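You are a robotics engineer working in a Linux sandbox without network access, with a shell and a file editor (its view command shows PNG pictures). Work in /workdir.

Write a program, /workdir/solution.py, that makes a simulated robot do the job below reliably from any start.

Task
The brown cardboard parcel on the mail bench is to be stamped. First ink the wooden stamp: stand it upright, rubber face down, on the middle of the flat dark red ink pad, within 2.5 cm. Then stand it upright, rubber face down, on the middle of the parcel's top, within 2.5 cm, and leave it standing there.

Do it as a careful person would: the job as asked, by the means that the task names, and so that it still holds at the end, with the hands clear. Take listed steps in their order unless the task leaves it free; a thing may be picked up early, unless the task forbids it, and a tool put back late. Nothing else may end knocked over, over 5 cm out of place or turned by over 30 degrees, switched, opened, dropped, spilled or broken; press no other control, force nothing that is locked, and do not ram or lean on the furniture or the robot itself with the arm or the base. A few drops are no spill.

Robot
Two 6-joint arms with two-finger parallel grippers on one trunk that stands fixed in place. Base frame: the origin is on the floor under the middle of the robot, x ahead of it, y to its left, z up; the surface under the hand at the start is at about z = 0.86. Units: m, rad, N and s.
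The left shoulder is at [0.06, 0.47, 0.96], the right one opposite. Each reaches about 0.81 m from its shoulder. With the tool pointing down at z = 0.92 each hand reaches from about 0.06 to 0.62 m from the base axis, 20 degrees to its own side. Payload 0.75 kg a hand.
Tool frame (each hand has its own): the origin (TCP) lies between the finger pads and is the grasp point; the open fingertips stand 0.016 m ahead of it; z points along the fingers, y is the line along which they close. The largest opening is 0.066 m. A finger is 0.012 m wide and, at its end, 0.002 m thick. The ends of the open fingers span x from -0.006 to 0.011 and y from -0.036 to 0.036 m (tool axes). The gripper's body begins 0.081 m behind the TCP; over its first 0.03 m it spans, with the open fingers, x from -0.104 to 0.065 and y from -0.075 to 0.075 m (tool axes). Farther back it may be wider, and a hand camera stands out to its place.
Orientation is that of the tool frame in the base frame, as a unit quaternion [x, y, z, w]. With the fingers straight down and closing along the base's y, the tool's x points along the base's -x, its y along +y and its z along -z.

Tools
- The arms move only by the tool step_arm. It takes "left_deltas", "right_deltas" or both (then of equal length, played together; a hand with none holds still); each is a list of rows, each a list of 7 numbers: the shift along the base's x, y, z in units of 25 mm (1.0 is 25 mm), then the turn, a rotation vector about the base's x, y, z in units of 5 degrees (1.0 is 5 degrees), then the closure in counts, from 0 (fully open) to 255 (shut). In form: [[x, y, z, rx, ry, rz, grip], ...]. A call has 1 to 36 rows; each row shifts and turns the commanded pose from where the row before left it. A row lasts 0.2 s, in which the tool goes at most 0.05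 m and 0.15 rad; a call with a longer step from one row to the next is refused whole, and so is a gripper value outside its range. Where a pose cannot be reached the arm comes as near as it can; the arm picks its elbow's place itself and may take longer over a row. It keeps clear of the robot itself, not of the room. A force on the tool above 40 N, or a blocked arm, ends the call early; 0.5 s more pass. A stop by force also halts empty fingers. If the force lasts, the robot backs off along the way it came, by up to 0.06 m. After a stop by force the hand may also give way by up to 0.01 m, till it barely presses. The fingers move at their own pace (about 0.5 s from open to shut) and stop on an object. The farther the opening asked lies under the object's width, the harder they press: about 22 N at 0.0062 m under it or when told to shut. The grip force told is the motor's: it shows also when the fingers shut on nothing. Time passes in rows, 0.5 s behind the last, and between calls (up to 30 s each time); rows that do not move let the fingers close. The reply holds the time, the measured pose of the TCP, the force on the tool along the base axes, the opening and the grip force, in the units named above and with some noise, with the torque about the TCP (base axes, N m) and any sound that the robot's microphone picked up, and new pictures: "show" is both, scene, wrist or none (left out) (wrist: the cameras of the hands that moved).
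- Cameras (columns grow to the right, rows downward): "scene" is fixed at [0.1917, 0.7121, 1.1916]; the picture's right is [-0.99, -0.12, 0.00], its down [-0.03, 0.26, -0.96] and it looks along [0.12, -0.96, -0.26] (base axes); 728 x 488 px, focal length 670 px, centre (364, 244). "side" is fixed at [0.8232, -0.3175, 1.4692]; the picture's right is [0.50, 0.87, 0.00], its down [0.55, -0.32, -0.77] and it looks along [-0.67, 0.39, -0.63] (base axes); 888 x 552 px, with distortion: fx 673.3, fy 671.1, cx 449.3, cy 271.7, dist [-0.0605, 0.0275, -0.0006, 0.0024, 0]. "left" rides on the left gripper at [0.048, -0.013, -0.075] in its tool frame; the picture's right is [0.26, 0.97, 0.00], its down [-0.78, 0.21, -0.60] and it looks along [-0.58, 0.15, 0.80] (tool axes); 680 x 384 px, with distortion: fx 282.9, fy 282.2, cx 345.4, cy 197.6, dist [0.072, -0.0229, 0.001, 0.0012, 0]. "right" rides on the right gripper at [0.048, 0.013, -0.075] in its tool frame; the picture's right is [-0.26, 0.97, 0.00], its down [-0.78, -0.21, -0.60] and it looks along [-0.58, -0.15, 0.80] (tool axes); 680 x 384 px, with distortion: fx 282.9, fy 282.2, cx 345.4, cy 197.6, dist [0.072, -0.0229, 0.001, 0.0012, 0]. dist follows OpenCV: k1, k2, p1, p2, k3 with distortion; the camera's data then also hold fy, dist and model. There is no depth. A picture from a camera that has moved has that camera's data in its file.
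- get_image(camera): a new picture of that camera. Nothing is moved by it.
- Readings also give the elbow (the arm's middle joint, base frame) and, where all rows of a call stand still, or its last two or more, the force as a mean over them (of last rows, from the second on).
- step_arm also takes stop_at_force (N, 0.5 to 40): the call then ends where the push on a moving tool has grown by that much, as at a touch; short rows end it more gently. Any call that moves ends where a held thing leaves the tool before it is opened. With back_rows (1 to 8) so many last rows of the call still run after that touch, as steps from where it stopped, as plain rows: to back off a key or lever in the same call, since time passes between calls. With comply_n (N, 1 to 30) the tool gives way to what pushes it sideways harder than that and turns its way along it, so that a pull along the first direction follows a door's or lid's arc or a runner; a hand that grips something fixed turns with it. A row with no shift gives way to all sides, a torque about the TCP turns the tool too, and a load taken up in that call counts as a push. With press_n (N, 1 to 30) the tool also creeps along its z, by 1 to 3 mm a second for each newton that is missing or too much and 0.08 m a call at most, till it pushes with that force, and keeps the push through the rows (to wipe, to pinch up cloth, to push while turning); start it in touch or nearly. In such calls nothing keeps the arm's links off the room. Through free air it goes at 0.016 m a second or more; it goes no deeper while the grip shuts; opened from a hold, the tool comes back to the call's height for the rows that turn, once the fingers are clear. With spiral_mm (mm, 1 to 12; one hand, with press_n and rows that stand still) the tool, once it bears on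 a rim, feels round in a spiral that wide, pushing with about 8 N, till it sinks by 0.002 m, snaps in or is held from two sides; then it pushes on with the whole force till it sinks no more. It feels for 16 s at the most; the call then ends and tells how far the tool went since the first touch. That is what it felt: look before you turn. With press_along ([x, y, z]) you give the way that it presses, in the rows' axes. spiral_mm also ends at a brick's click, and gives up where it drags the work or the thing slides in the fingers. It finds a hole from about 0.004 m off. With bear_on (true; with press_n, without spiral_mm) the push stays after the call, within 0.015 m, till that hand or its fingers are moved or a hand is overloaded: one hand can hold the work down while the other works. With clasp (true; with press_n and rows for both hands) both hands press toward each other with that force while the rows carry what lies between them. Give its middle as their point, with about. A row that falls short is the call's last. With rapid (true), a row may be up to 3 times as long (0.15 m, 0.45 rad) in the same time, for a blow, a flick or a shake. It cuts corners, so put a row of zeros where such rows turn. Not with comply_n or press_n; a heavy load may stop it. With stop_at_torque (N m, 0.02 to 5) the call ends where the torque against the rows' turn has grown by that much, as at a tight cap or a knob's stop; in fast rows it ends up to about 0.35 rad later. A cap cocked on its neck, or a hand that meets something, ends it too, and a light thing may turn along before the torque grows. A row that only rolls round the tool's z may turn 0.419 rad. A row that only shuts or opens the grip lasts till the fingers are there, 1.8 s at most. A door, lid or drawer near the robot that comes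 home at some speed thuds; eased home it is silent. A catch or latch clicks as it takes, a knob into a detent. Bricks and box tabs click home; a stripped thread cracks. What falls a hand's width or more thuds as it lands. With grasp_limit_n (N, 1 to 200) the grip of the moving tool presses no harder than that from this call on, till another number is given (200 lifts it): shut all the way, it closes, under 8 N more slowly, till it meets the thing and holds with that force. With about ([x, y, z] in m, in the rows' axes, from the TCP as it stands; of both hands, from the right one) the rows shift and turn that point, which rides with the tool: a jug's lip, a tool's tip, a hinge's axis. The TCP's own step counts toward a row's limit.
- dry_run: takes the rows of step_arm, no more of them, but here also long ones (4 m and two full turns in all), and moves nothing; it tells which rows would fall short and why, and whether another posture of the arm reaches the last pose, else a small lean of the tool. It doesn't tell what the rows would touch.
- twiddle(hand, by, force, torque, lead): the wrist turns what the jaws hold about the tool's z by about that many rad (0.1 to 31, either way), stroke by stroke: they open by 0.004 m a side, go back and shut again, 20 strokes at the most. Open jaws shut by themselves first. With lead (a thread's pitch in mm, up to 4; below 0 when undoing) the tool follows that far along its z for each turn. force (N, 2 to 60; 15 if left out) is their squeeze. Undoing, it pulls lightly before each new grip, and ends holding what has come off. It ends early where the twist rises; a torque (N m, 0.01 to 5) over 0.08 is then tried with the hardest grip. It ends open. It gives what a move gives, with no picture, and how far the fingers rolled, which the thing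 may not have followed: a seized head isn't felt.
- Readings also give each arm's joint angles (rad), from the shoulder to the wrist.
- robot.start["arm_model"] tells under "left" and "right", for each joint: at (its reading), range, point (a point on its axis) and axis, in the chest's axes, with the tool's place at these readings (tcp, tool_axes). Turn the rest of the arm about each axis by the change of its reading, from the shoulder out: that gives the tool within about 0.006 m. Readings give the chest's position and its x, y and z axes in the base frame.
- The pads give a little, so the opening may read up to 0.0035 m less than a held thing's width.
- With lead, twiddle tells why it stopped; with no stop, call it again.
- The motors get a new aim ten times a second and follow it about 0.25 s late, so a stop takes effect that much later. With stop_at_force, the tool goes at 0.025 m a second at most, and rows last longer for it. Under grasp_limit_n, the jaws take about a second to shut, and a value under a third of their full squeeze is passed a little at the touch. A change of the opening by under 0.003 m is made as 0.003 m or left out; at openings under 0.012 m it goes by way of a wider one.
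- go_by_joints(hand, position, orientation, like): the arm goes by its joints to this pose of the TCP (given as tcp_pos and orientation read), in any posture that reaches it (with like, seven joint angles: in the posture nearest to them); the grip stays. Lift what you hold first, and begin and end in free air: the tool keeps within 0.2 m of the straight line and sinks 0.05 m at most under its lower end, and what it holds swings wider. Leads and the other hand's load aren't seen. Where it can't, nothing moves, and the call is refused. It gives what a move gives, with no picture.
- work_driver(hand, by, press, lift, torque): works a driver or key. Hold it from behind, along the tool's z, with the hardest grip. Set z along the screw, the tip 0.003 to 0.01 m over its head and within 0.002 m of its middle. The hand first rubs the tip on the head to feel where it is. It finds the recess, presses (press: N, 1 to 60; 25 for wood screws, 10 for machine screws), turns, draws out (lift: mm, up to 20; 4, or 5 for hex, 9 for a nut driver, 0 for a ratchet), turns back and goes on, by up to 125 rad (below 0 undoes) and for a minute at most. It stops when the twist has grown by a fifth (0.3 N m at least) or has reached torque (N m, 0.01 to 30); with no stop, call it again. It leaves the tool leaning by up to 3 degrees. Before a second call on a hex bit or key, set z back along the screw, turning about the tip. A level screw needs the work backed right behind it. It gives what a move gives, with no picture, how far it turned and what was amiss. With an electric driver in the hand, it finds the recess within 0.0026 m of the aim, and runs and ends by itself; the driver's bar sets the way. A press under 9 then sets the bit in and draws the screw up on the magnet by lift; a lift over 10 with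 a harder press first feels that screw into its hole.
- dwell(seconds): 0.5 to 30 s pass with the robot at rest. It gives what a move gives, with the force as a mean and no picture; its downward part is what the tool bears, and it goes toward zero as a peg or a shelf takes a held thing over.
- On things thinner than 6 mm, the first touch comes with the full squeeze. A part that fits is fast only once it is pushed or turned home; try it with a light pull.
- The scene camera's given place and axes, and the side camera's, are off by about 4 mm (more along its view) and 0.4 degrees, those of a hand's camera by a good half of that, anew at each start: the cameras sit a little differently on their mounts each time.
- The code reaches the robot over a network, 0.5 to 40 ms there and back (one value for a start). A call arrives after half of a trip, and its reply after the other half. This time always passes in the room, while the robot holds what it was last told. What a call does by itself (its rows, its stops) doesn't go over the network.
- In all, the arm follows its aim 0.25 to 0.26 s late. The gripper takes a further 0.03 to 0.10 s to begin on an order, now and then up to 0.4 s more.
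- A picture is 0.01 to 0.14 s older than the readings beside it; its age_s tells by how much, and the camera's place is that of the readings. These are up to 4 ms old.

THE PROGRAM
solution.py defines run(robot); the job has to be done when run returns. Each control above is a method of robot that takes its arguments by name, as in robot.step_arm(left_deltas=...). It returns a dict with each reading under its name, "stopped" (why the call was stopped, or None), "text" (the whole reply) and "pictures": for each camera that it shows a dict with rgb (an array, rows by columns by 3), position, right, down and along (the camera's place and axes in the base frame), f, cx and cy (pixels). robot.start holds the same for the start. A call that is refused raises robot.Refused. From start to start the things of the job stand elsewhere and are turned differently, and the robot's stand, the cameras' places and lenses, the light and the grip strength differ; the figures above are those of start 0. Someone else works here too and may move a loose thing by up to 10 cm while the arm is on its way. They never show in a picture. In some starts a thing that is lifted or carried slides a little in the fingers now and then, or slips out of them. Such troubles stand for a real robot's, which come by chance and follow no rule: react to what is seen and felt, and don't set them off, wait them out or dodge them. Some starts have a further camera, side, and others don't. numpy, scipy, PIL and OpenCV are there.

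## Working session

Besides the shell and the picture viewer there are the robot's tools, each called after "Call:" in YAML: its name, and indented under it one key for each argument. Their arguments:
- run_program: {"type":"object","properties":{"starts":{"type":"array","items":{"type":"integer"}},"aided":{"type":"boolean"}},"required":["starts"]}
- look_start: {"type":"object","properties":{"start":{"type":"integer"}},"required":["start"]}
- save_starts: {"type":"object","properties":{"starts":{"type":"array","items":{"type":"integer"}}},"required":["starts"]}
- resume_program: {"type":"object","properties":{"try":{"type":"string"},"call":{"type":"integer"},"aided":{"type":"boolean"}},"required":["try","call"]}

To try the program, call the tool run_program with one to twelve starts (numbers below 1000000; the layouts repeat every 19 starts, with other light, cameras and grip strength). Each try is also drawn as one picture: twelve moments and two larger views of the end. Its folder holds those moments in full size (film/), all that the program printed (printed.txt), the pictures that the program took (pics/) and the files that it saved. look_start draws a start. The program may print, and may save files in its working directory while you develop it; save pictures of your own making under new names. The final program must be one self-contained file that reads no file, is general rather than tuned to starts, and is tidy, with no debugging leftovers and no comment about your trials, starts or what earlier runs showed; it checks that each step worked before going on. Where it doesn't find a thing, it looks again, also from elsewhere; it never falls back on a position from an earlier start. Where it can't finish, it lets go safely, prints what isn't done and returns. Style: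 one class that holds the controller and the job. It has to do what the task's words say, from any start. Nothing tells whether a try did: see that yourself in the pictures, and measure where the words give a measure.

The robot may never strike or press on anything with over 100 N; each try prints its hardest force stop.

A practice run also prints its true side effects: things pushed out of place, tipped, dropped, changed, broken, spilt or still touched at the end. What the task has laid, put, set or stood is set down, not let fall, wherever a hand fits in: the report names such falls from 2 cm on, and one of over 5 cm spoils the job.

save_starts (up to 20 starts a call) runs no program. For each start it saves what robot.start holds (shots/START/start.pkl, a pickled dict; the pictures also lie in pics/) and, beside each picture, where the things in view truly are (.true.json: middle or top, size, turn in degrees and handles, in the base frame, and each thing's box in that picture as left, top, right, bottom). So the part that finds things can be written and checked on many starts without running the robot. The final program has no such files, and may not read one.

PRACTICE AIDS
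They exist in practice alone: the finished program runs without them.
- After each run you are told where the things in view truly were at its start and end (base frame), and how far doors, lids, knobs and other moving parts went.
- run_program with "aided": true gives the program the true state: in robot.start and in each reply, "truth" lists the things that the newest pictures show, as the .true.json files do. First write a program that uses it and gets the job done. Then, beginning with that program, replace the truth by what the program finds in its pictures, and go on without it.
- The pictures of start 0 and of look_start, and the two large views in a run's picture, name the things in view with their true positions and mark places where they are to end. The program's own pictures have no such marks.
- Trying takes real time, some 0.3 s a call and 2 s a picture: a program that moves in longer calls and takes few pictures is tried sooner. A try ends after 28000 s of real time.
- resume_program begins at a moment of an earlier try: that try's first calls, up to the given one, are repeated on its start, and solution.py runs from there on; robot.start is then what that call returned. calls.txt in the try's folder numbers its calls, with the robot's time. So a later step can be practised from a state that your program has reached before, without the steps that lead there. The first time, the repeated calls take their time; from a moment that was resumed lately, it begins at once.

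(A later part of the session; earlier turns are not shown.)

View /workdir/tmp/m_scene.png

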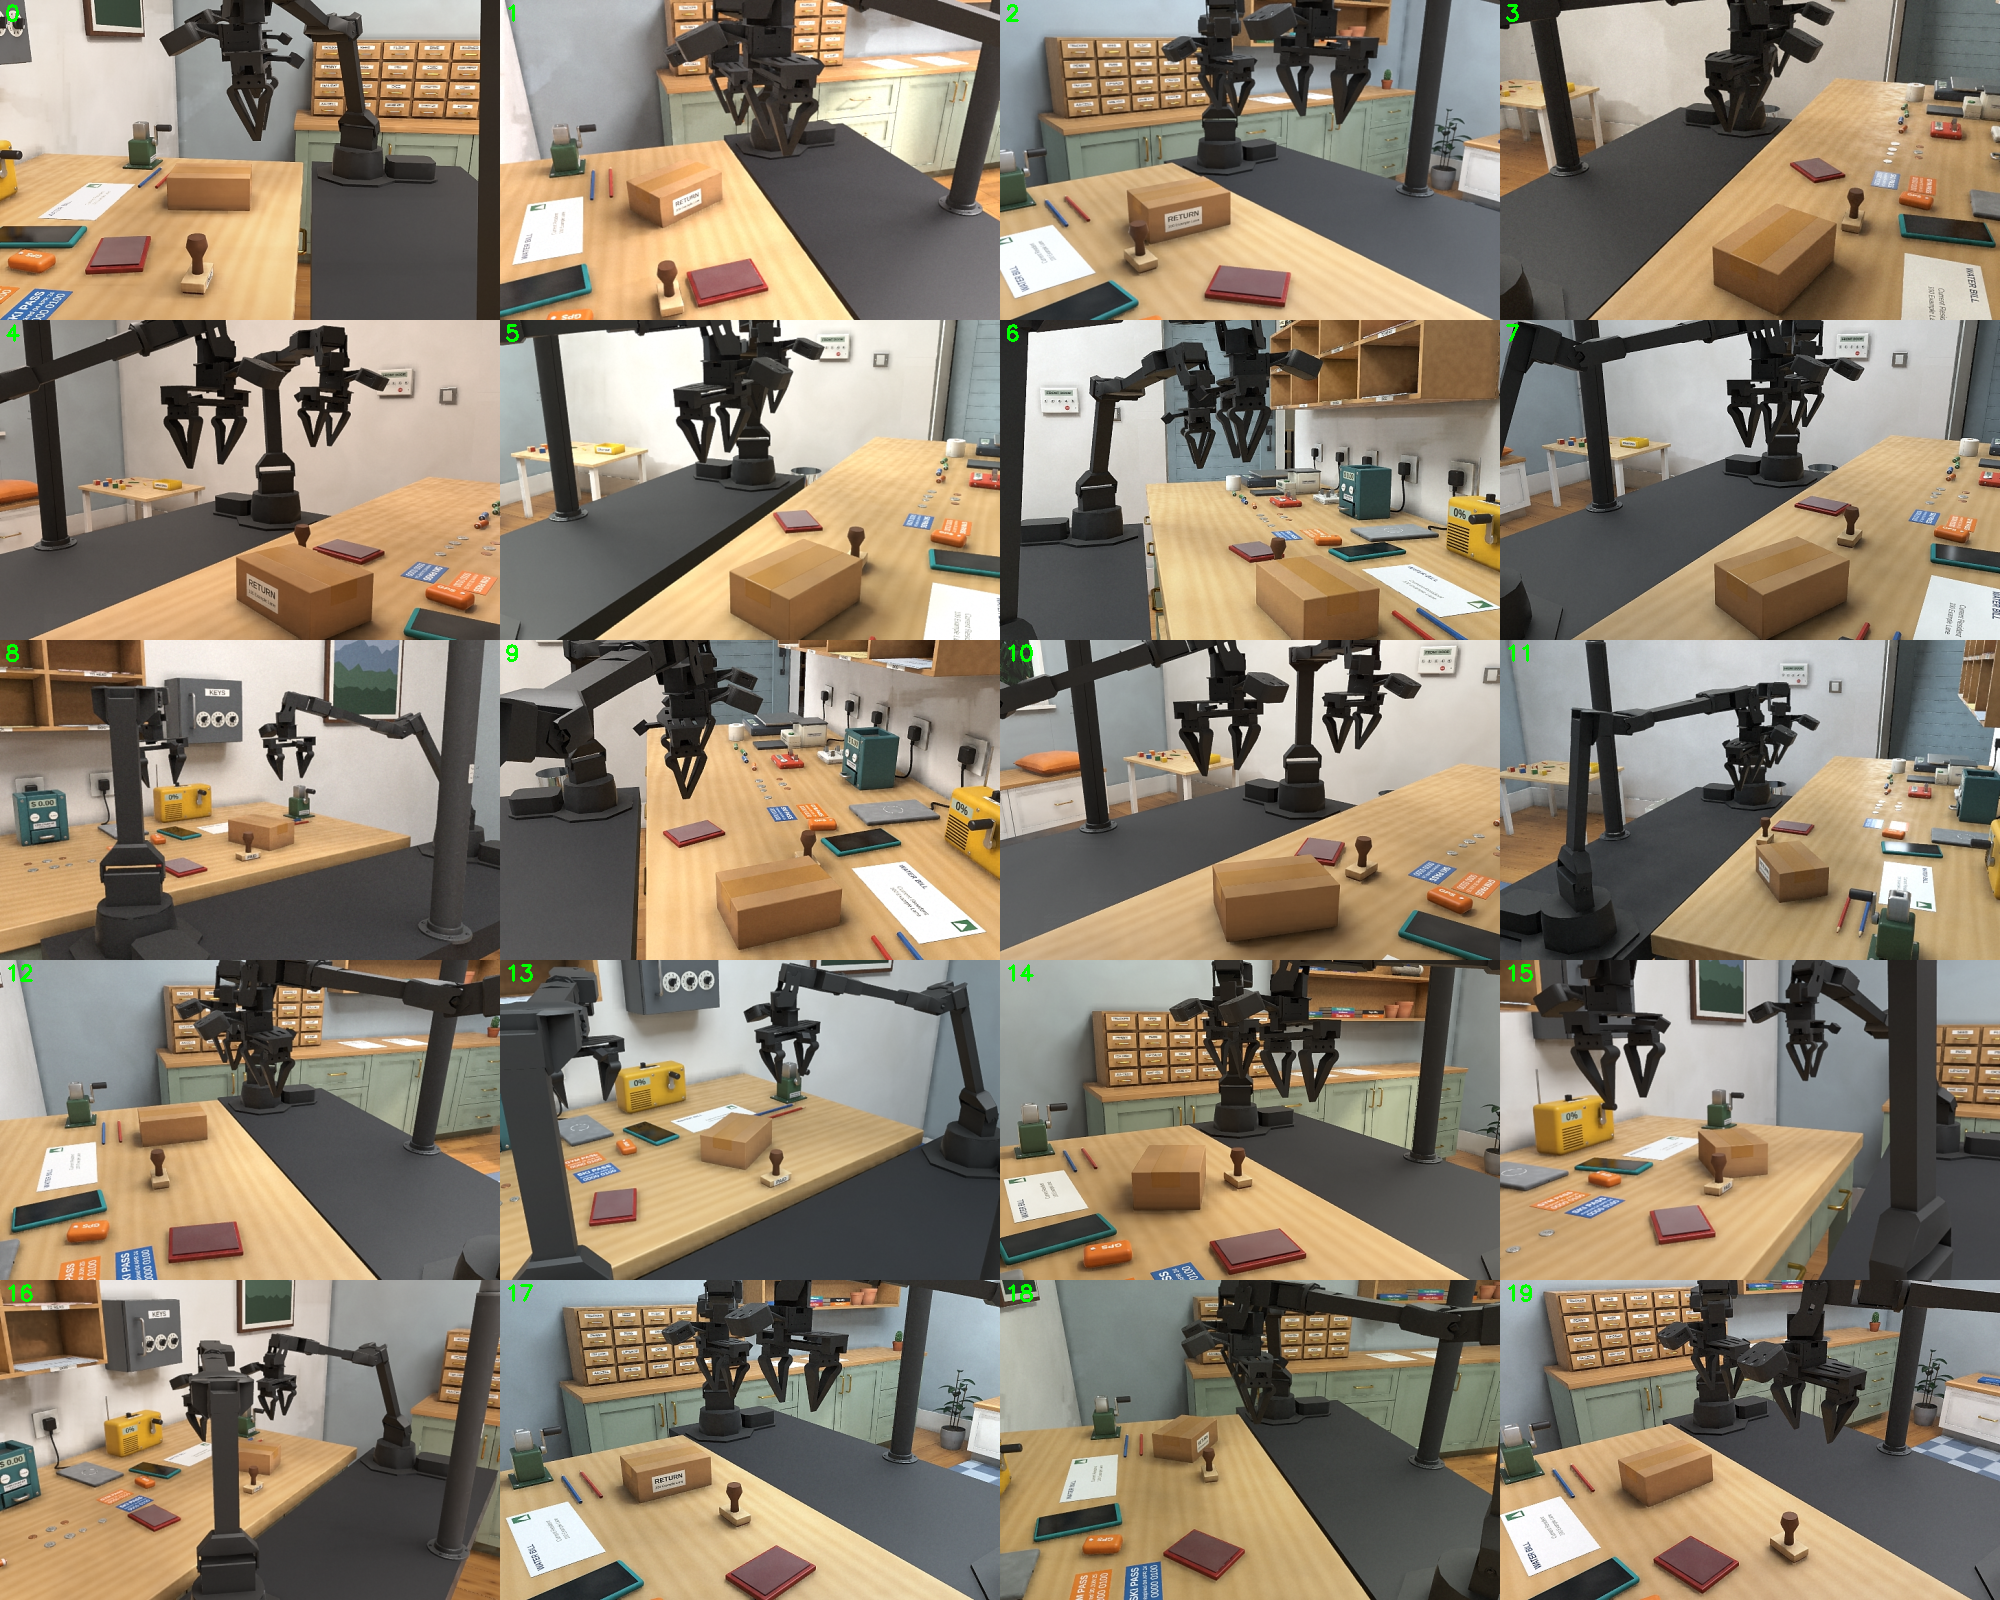

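View /workdir/tmp/m_side.png

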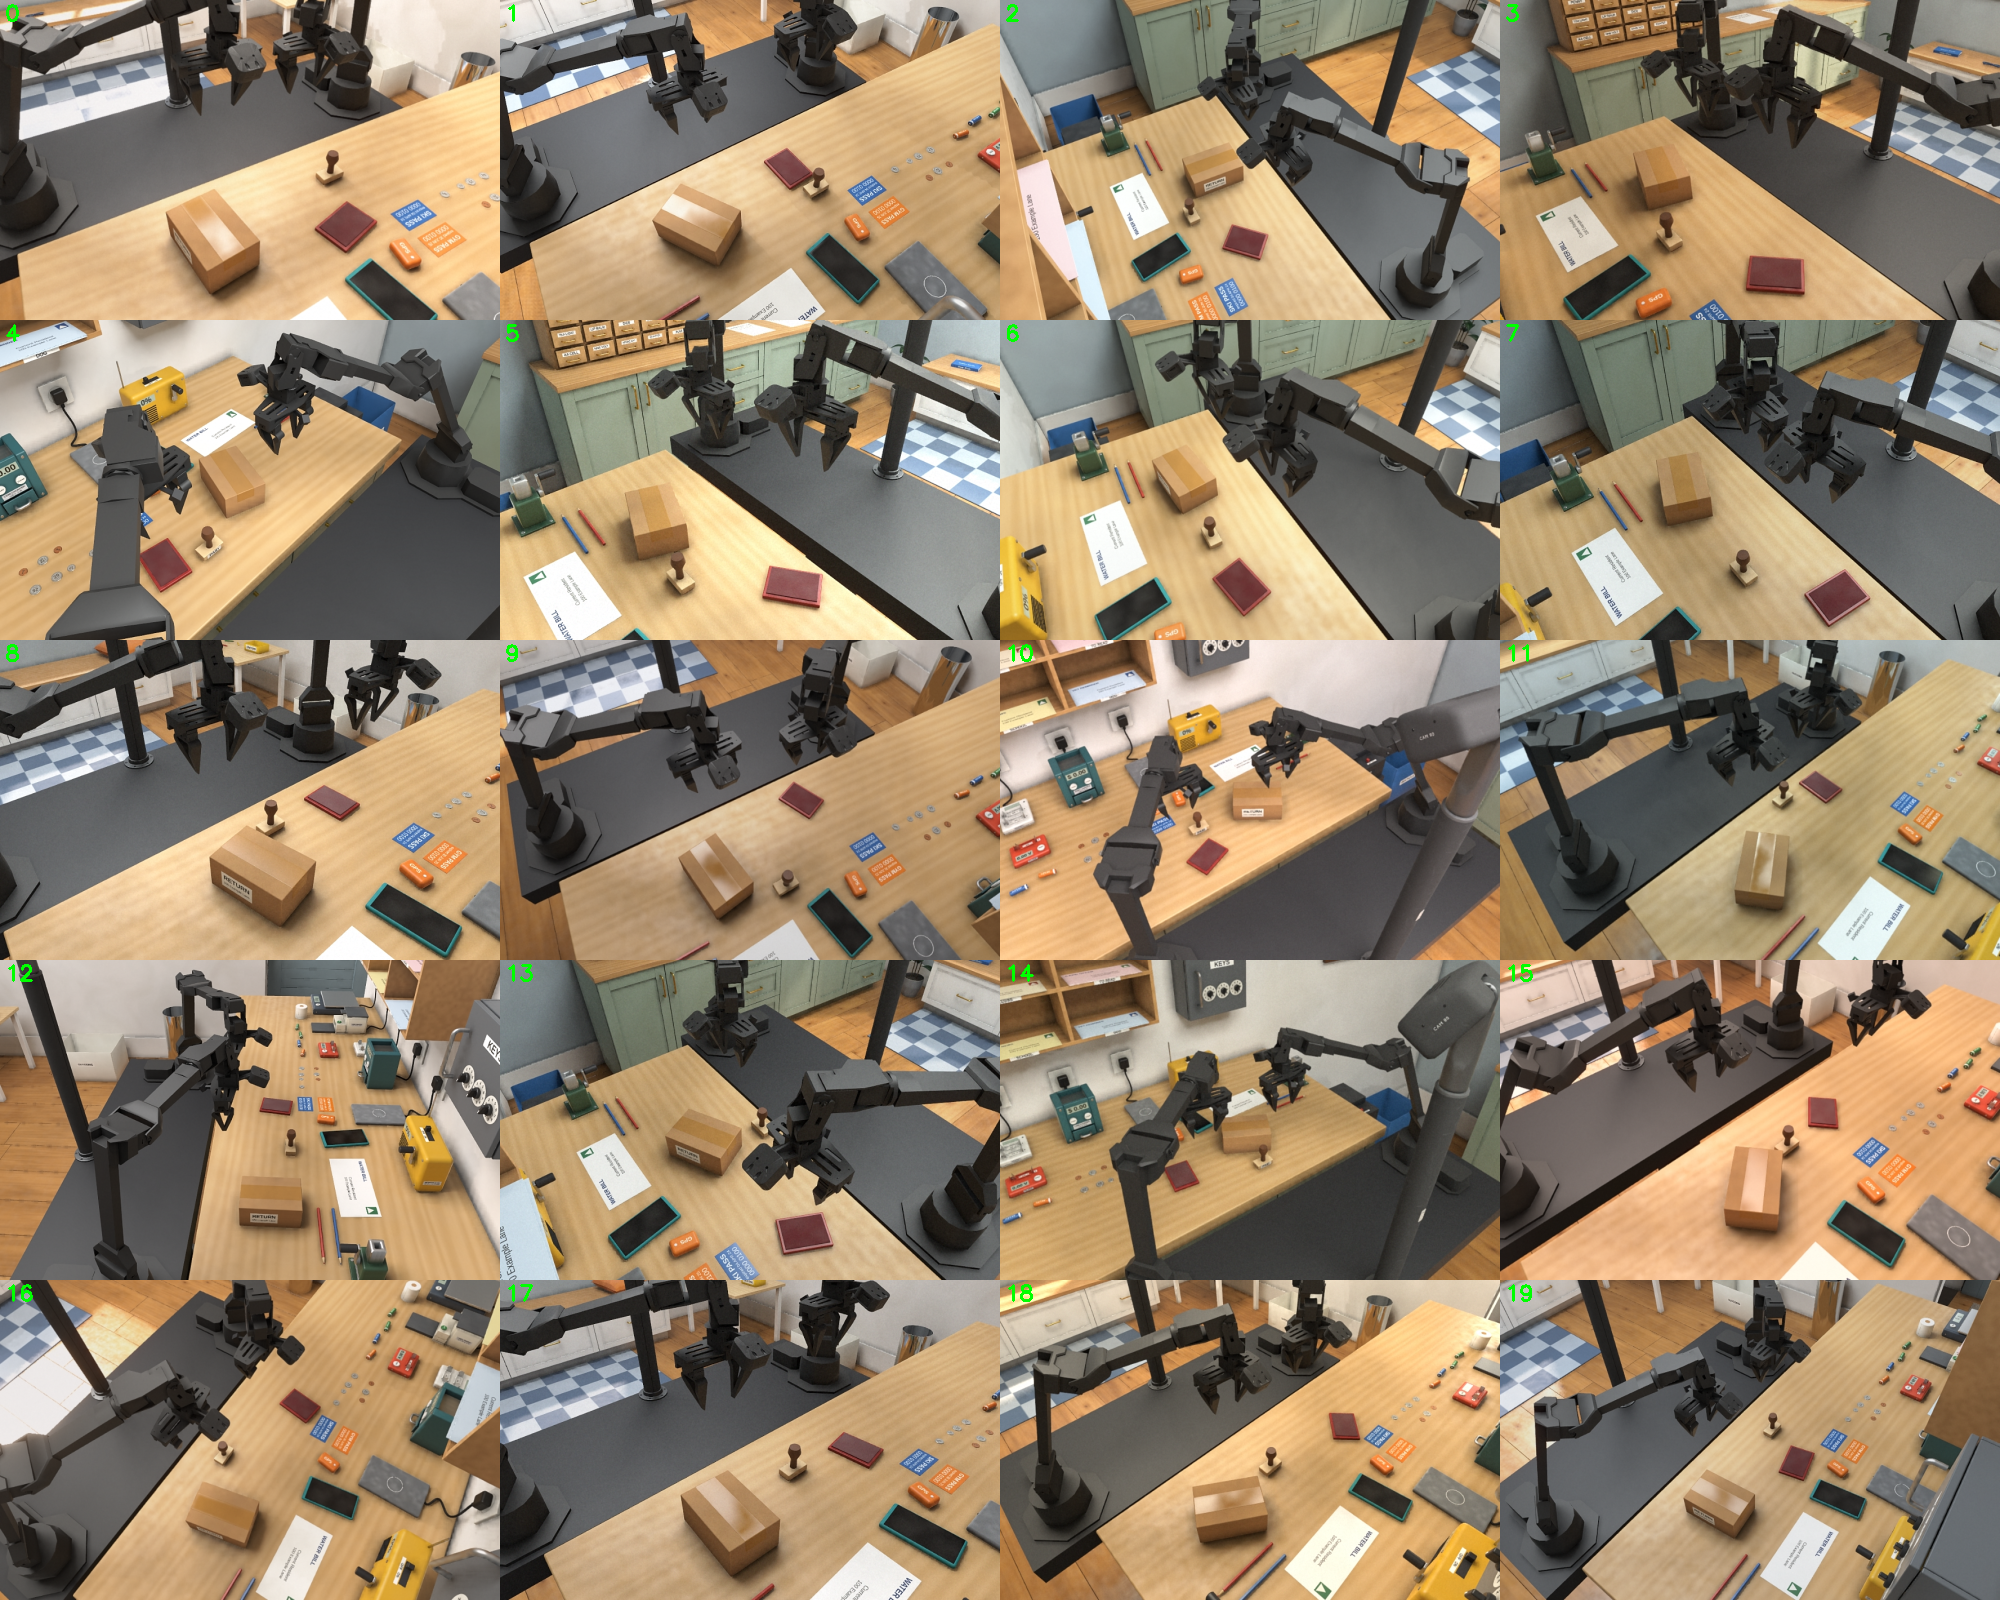

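View /workdir/tmp/m_left.png

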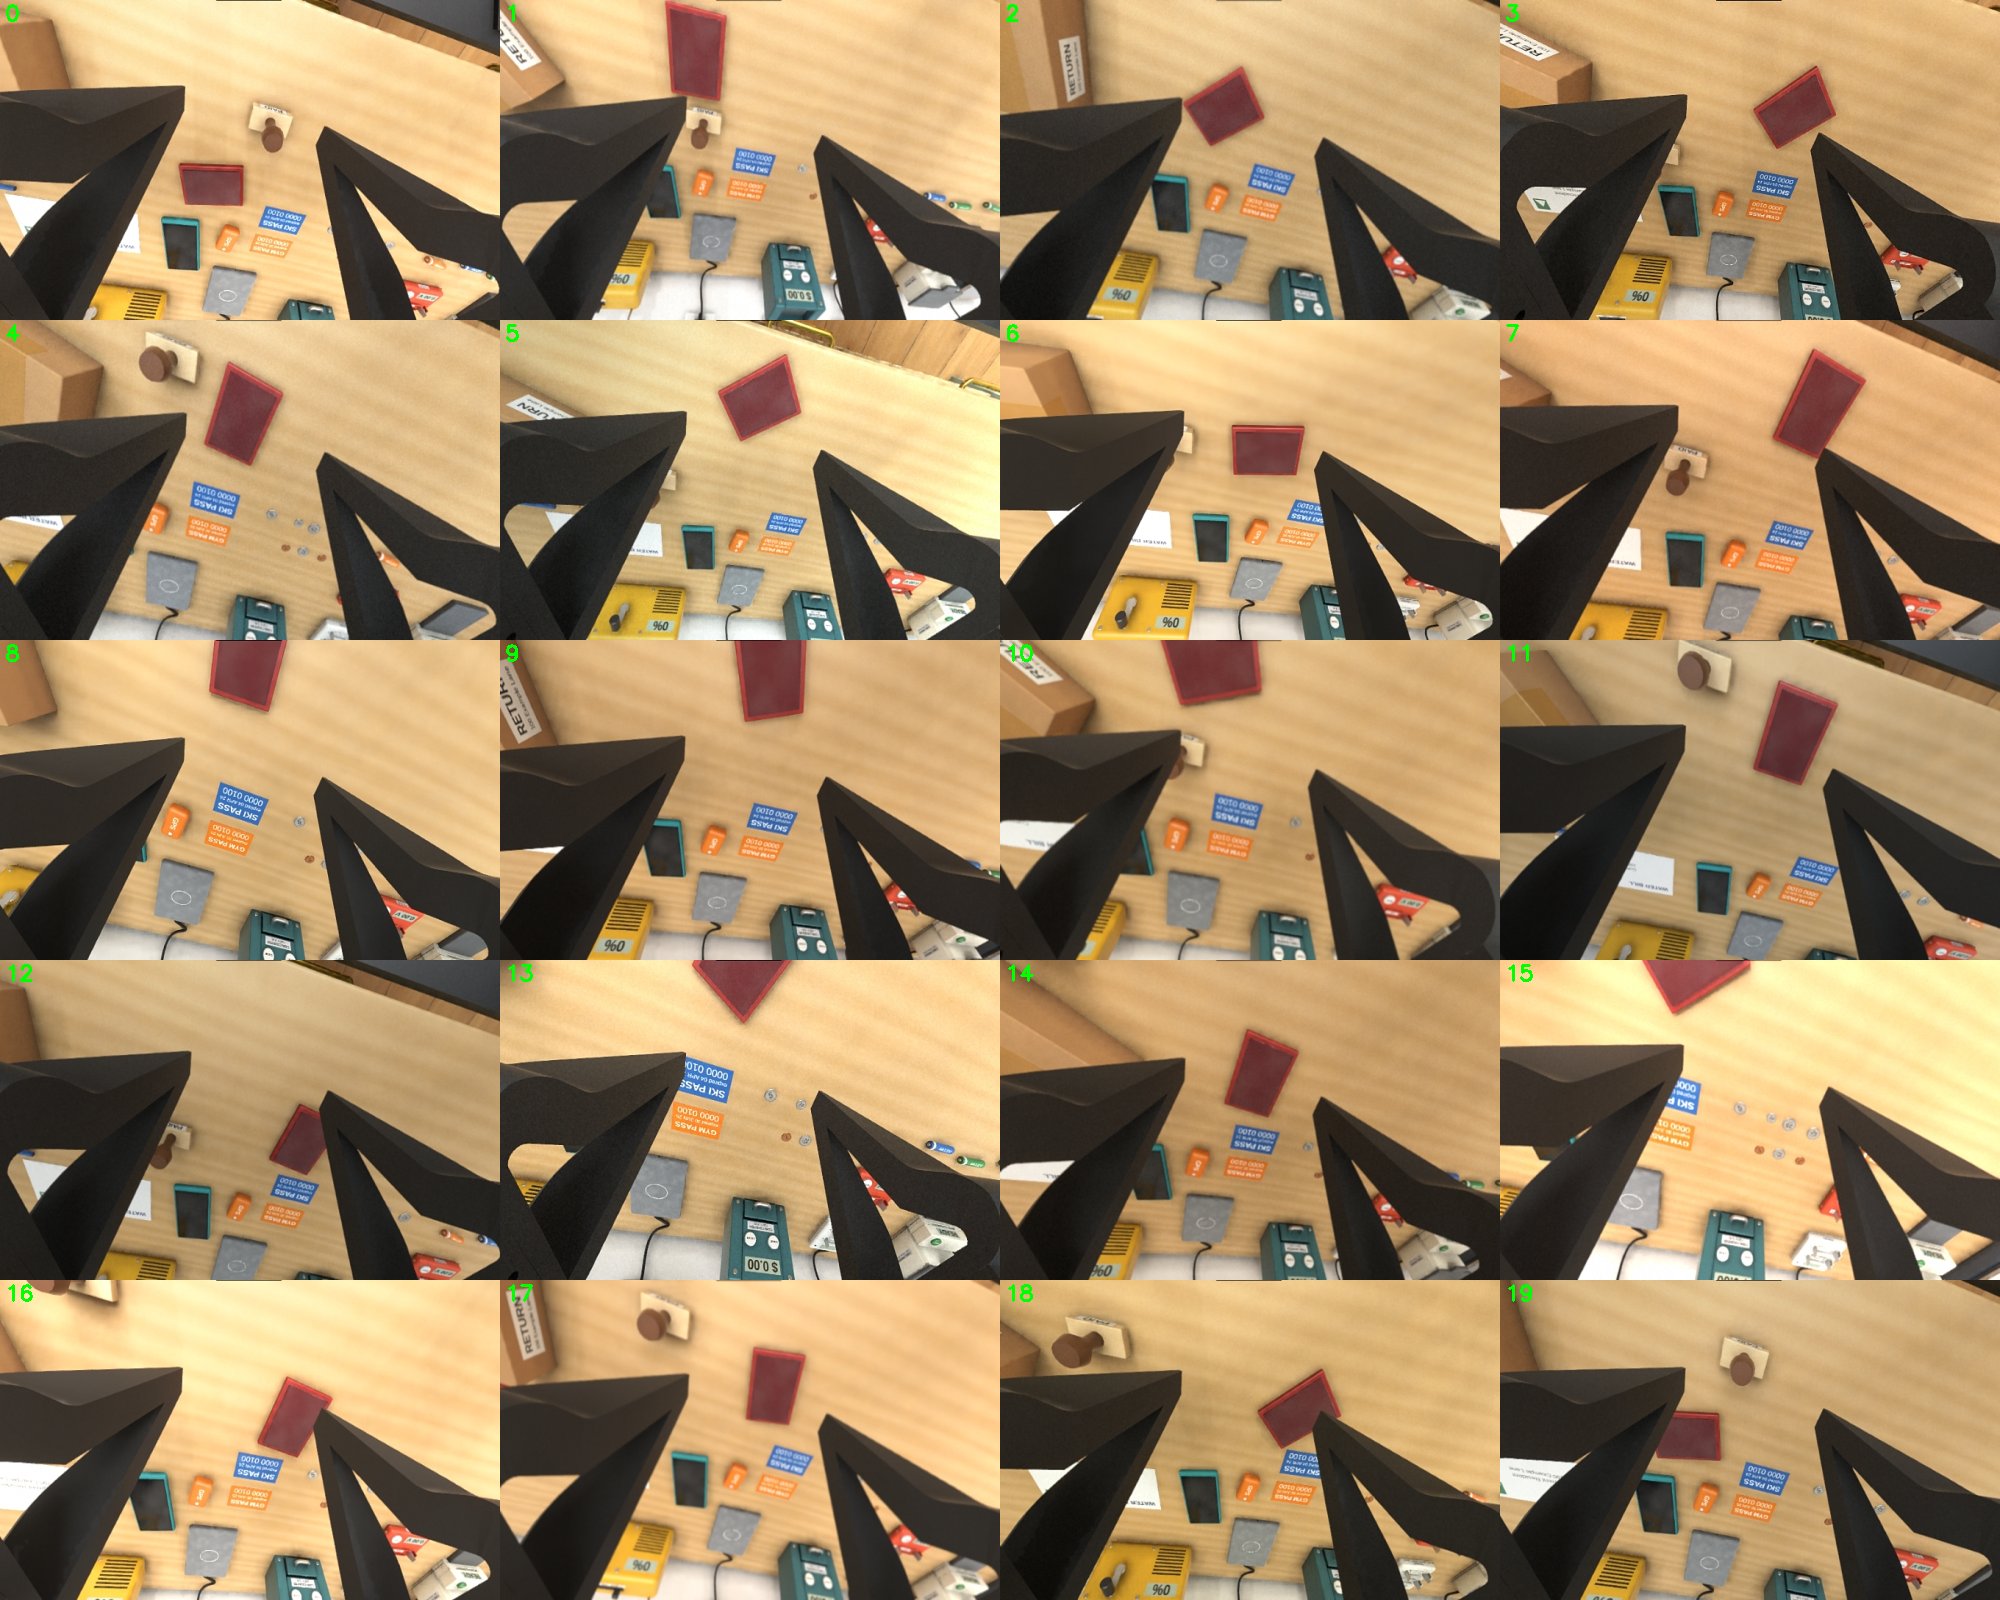

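```bash
cd /workdir; cat > crop.py <<'E'
import pickle,sys,cv2,json,numpy as np
name=sys.argv[1]; out=sys.argv[2]
ims=[]
for a in sys.argv[3:]:
    s,cam=a.split(':')
    d=pickle.load(open(f'shots/{s}/start.pkl','rb'))
    t=[t for t in json.load(open(f'shots/{s}/pics/000_{cam}.true.json'))['things'] if name in t['name']][0]
    l,tp,r,b=t['box'];c=((l+r)//2,(tp+b)//2);h=int(max(r-l,b-tp)*0.6)
    im=cv2.copyMakeBorder(d['pictures'][cam]['rgb'][...,::-1],200,200,200,200,0)
    im=im[c[1]-h+200:c[1]+h+200,c[0]-h+200:c[0]+h+200]
    ims.append(cv2.resize(im,(450,450),interpolation=cv2.INTER_CUBIC))
while len(ims)%4: ims.append(np.zeros_like(ims[0]))
cv2.imwrite(out,np.vstack([np.hstack(ims[i:i+4]) for i in range(0,len(ims),4)]))
E
python3 crop.py stamp tmp/c.png 0:scene 1:scene 19:scene 17:scene 18:left 4:left 5:side 7:side; python3 crop.py pad tmp/c2.png 0:scene 1:scene 19:scene 17:scene 6:left 4:left 5:side 7:side
```

```text
(no output)
```

View /workdir/tmp/c.png

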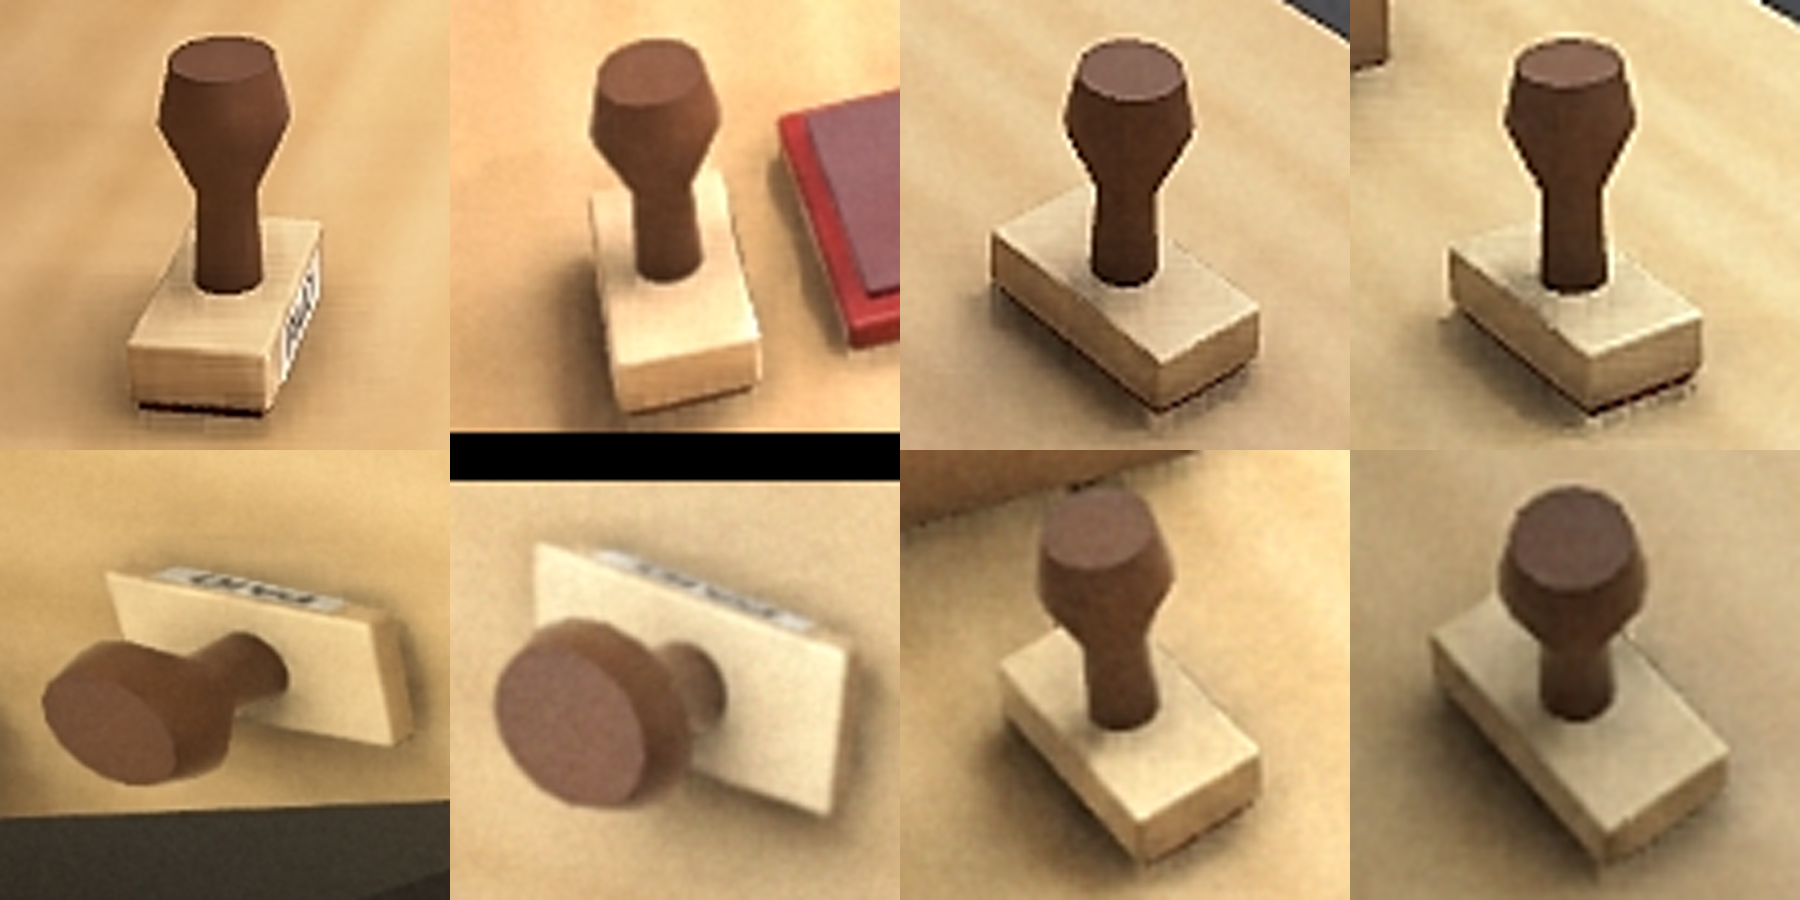

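View /workdir/tmp/c2.png

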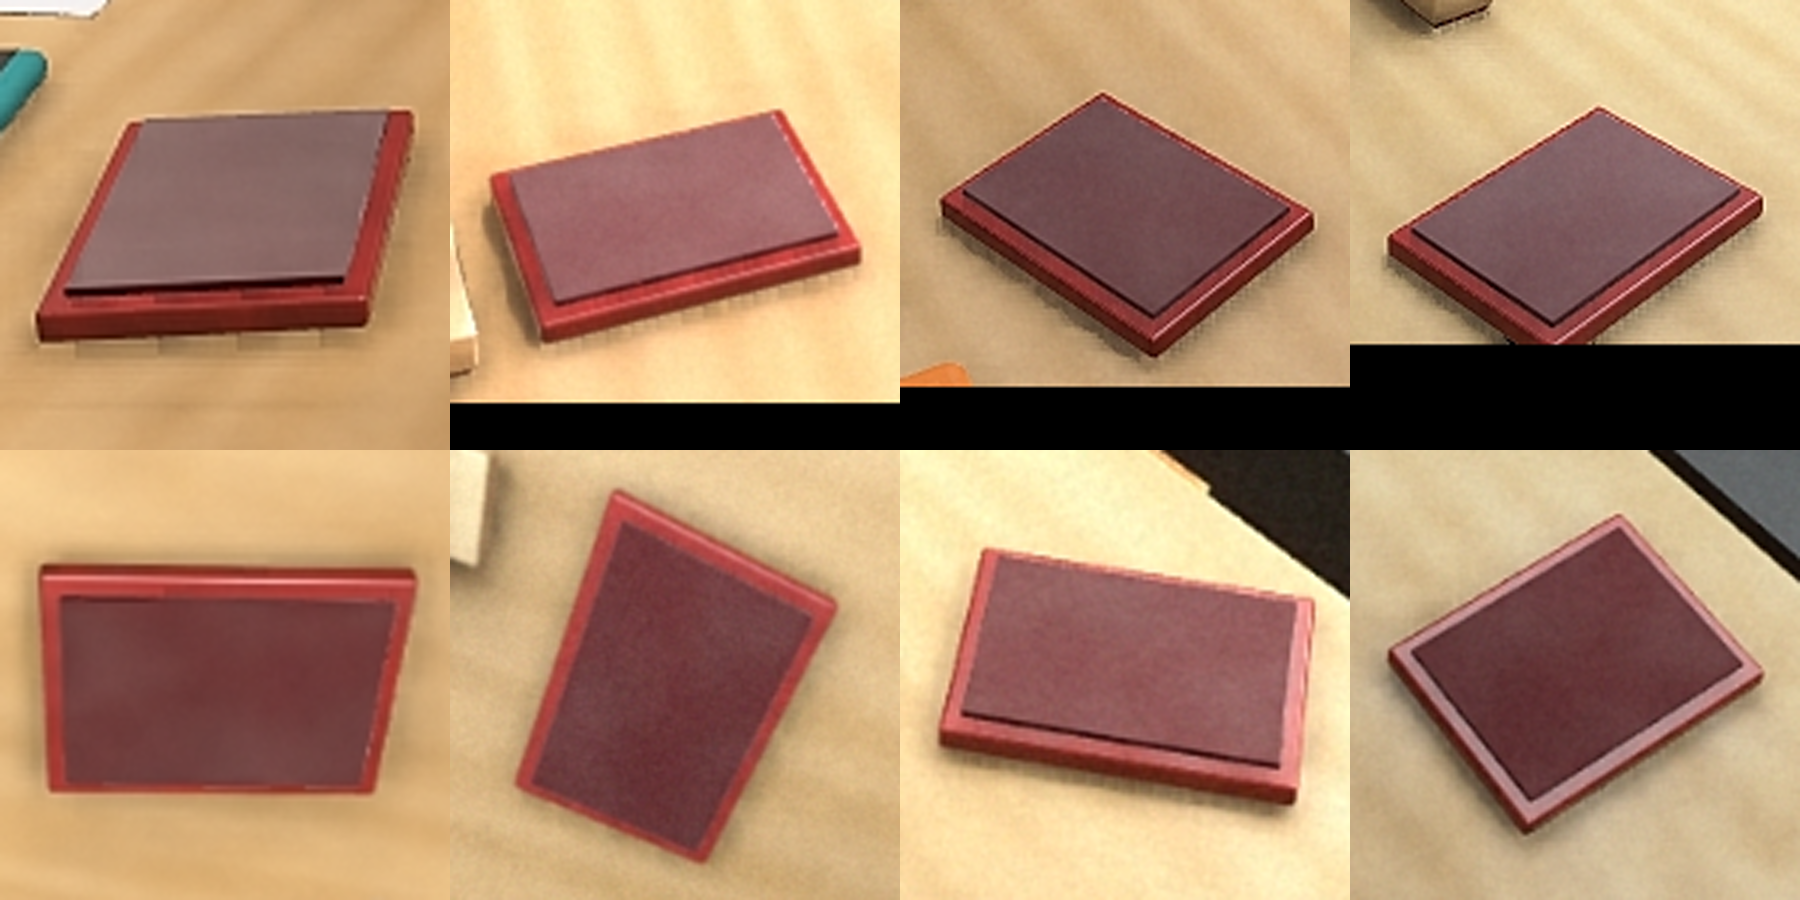

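```bash
cd /workdir; cat > solution.py <<'E'
import pickle, numpy as np
from scipy.spatial.transform import Rotation as Ro
LOG=[]
def pose(r,h): return np.array(r[h+'_tcp_pos']), Ro.from_quat(r[h+'_orientation'])
def tilted(az,t):
    return Ro.from_euler('z',az)*Ro.from_euler('y',np.pi-t)
def run(robot):
    st={'r':robot.start}
    LOG.append(('start',robot.start))
    cmd={h:pose(robot.start,h) for h in('left','right')}
    def go(h,p,R,grip=0,show='none',hold=2,**k):
        p0,R0=cmd[h]
        d=np.array(p)-p0; w=(R*R0.inv()).as_rotvec()
        n=int(max(1,np.ceil(np.linalg.norm(d)/0.025),np.ceil(np.linalg.norm(w)/0.1)))
        rows=[list(d/n/0.025)+list(np.degrees(w)/n/5)+[grip]]*n+[[0]*6+[grip]]*hold
        r=robot.step_arm(**{h+'_deltas':rows},show=show,**k)
        cmd[h]=(np.array(p),R); st['r']=r
        q,Q=pose(r,h)
        print(h,'cmd',np.round(p,4),'err mm',np.round((q-p)*1000,1),'rot',np.round(np.degrees((Q*R.inv()).as_rotvec()),1),'F',r[h+'_force'],'open',r[h+'_opening'],r[h+'_grip_force'],r['stopped'],r['clock'])
        LOG.append(('go',h,np.array(p),R.as_quat(),r))
        return r
    T={t['name']:t for t in robot.start['truth']} if isinstance(robot.start['truth'],list) else None
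    print(str(robot.start['truth'])[:600])
    h='left'
    r=go('right',[0.25,-0.35,1.1],tilted(0,0),show='both')
    print(r['text'][:3000]); print(r.keys())
    for p,az,t in [([0.30,0.17,1.05],0,0),([0.30,0.17,1.05],0,0),([0.33,0.17,1.0],0,0),([0.33,0.17,0.97],0,0),([0.33,0.17,1.0],-0.8,0),([0.33,0.17,1.0],-0.8,0.4),([0.33,0.17,1.0],-0.8,0.8),([0.35,0.0,1.03],-1.0,0.6),([0.38,-0.1,1.03],-1.05,0.8),([0.38,-0.154,1.0],-1.09,0.9),([0.33,0.17,1.05],0,0)]:
        go(h,p,tilted(az,t),show='both')
    r=robot.get_image(camera='side'); print(r.keys(), r['text'][:500])
    r=robot.dry_run(left_deltas=[[20,-20,0,0,0,0,0]]); print(r)
    pickle.dump(LOG,open('log.pkl','wb'))
E
```

```text
(no output)
```

Call:
run_program:
  starts: [0]
  aided: true

```text
start 0: the program ran to its end; ended at 25 s after 14 calls; force stops 0; side effects: none; picture: runs/002_start0/film.png
truly, at the start (base frame, m): paid stamp middle [0.331, 0.174, 0.896], turned -90.0 degrees; ink pad middle [0.467, 0.11, 0.866], turned -77.0 degrees; parcel middle [0.381, -0.154, 0.895], turned 5.0 degrees; plastic card middle [0.515, 0.26, 0.861], turned -90.0 degrees; stationery drawer middle [0.386, 0.195, 0.735], slid to 0.0 (shut 0.0, open 0.336); dog tracker middle [0.58, 0.16, 0.87], turned -10.0 degrees; colored pencil middle [0.52, -0.3, 0.864], turned -90.0 degrees; gadget drawer middle [0.386, -0.215, 0.735], slid to 0.0 (shut 0.0, open 0.336); nickel coin middle [0.509, 0.37, 0.861], turned 123.0 degrees; plastic card middle [0.59, 0.26, 0.861], turned -91.0 degrees; colored pencil middle [0.56, -0.3, 0.864], turned -90.0 degrees; letter middle [0.63, -0.13, 0.861], turned -88.0 degrees; phone middle [0.63, 0.07, 0.865], turned -82.0 degrees; dime coin middle [0.51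, 0.426, 0.861], turned 68.0 degrees
truly, at the end (base frame, m): paid stamp middle [0.331, 0.174, 0.896], turned -90.0 degrees; ink pad middle [0.467, 0.11, 0.866], turned -77.0 degrees; parcel middle [0.381, -0.154, 0.895], turned 5.0 degrees; plastic card middle [0.515, 0.26, 0.861], turned -90.0 degrees; dog tracker middle [0.58, 0.16, 0.87], turned -10.0 degrees; nickel coin middle [0.509, 0.37, 0.861], turned 123.0 degrees; plastic card middle [0.59, 0.26, 0.861], turned -91.0 degrees; pencil sharpener crank middle [0.57, -0.41, 0.952], turned to 0.0 degrees (shut 0.0, open 360.0); phone middle [0.63, 0.07, 0.865], turned -82.0 degrees; dime coin middle [0.51, 0.426, 0.861], turned 68.0 degrees; colored pencil middle [0.52, -0.3, 0.864], turned -90.0 degrees; quarter coin middle [0.512, 0.459, 0.861], turned -90.0 degrees; colored pencil middle [0.56, -0.3, 0.864], turned -90.0 degrees; penny coin middle [0.577, 0.426, 0.861], turned 119.0 degrees; gadget drawer middle [0.386, -0.215, 0.735], slid to 0.0 (shut 0.0, open 0.336); quarter coin middle [0.574, 0.464, 0.861], turned 1.0 degrees
truly, parts that move: stationery drawer slides from 0 (shut) to 336 (open) mm: 0 at the start, 0 to 0 on the way, 0 at the end; gadget drawer slides from 0 (shut) to 336 (open) mm: 0 at the start, 0 to 0 on the way, 0 at the end; pencil sharpener crank turns from 0 (shut) to 360 (open) degrees: 0 at the start, 0 to 0 on the way, 0 at the end; weather radio crank turns from 0 (shut) to 360 (open) degrees: 0 at the start, 0 to 0 on the way, 0 at the end
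row 1: the arm is stretched; short by 0.58 m and 0.0 rad; no clear posture reaches the last pose from here)', 'truth': [{'name': 'paid stamp', 'centre': [0.331, 0.174, 0.896], 'size': [0.06, 0.032, 0.072], 'yaw': -90.0, 'tilt': 0, 'foot_top_z': [0.86, 0.932]}, {'name': 'ink pad', 'centre': [0.467, 0.11, 0.866], 'size': [0.11, 0.08, 0.012], 'yaw': -77.0, 'tilt': 0, 'foot_top_z': [0.86, 0.872]}, {'name': 'parcel', 'centre': [0.381, -0.154, 0.895], 'size': [0.16, 0.11, 0.07], 'yaw': 5.0, 'tilt': 0, 'foot_top_z': [0.86, 0.93]}, {'name': 'plastic card', 'centre': [0.515, 0.26, 0.861], 'size': [0.086, 0.054, 0.001], 'yaw': -90.0, 'tilt': 0, 'foot_top_z': [0.86, 0.861]}, {'name': 'dog tracker', 'centre': [0.58, 0.16, 0.87], 'size': [0.06, 0.036, 0.02], 'yaw': -10.0, 'tilt': 0, 'foot_top_z': [0.86, 0.88]}, {'name': 'nickel coin', 'centre': [0.509, 0.37, 0.861], 'size': [0.021, 0.021, 0.002], 'yaw': 123.0, 'tilt': 0, 'foot_top_z': [0.86, 0.862]}, {'name': 'plastic card', 'centre': [0.59, 0.26, 0.861], 'size': [0.086, 0.054, 0.001], 'yaw': -91.0, 'tilt': 0, 'foot_top_z': [0.86, 0.861]}, {'name': 'pencil sharpener crank', 'centre': [0.57, -0.41, 0.952], 'handles': [[0.557, -0.41, 0.966]], 'moves': 'turns', 'axis': [1.0, 0.0, 0.0], 'pivot': [0.592, -0.41, 0.926], 'now': 0.0, 'shut_open': [0.0, 360.0]}, {'name': 'phone', 'centre': [0.63, 0.07, 0.865], 'size': [0.074, 0.148, 0.011], 'yaw': -82.0, 'tilt': 0, 'foot_top_z': [0.86, 0.871]}, {'name': 'dime coin', 'centre': [0.51, 0.426, 0.861], 'size': [0.018, 0.018, 0.002], 'yaw': 68.0, 'tilt': 0, 'foot_top_z': [0.86, 0.861]}, {'name': 'colored pencil', 'centre': [0.52, -0.3, 0.864], 'size': [0.164, 0.008, 0.008], 'yaw': -90.0, 'tilt': 0, 'foot_top_z': [0.86, 0.868]}, {'name': 'quarter coin', 'centre': [0.512, 0.459, 0.861], 'size': [0.024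, 0.024, 0.002], 'yaw': -90.0, 'tilt': 0, 'foot_top_z': [0.86, 0.862]}, {'name': 'colored pencil', 'centre': [0.56, -0.3, 0.864], 'size': [0.164, 0.008, 0.008], 'yaw': -90.0, 'tilt': 0, 'foot_top_z': [0.86, 0.868]}, {'name': 'penny coin', 'centre': [0.577, 0.426, 0.861], 'size': [0.019, 0.019, 0.002], 'yaw': 119.0, 'tilt': 0, 'foot_top_z': [0.86, 0.862]}, {'name': 'gadget drawer', 'centre': [0.386, -0.215, 0.735], 'handles': [[0.189, -0.215, 0.75]], 'moves': 'slides', 'axis': [-1.0, 0.0, 0.0], 'now': 0.0, 'shut_open': [0.0, 0.336]}, {'name': 'quarter coin', 'centre': [0.574, 0.464, 0.861], 'size': [0.024, 0.024, 0.002], 'yaw': 1.0, 'tilt': 0, 'foot_top_z': [0.86, 0.862]}], 'pictures': {}}
```

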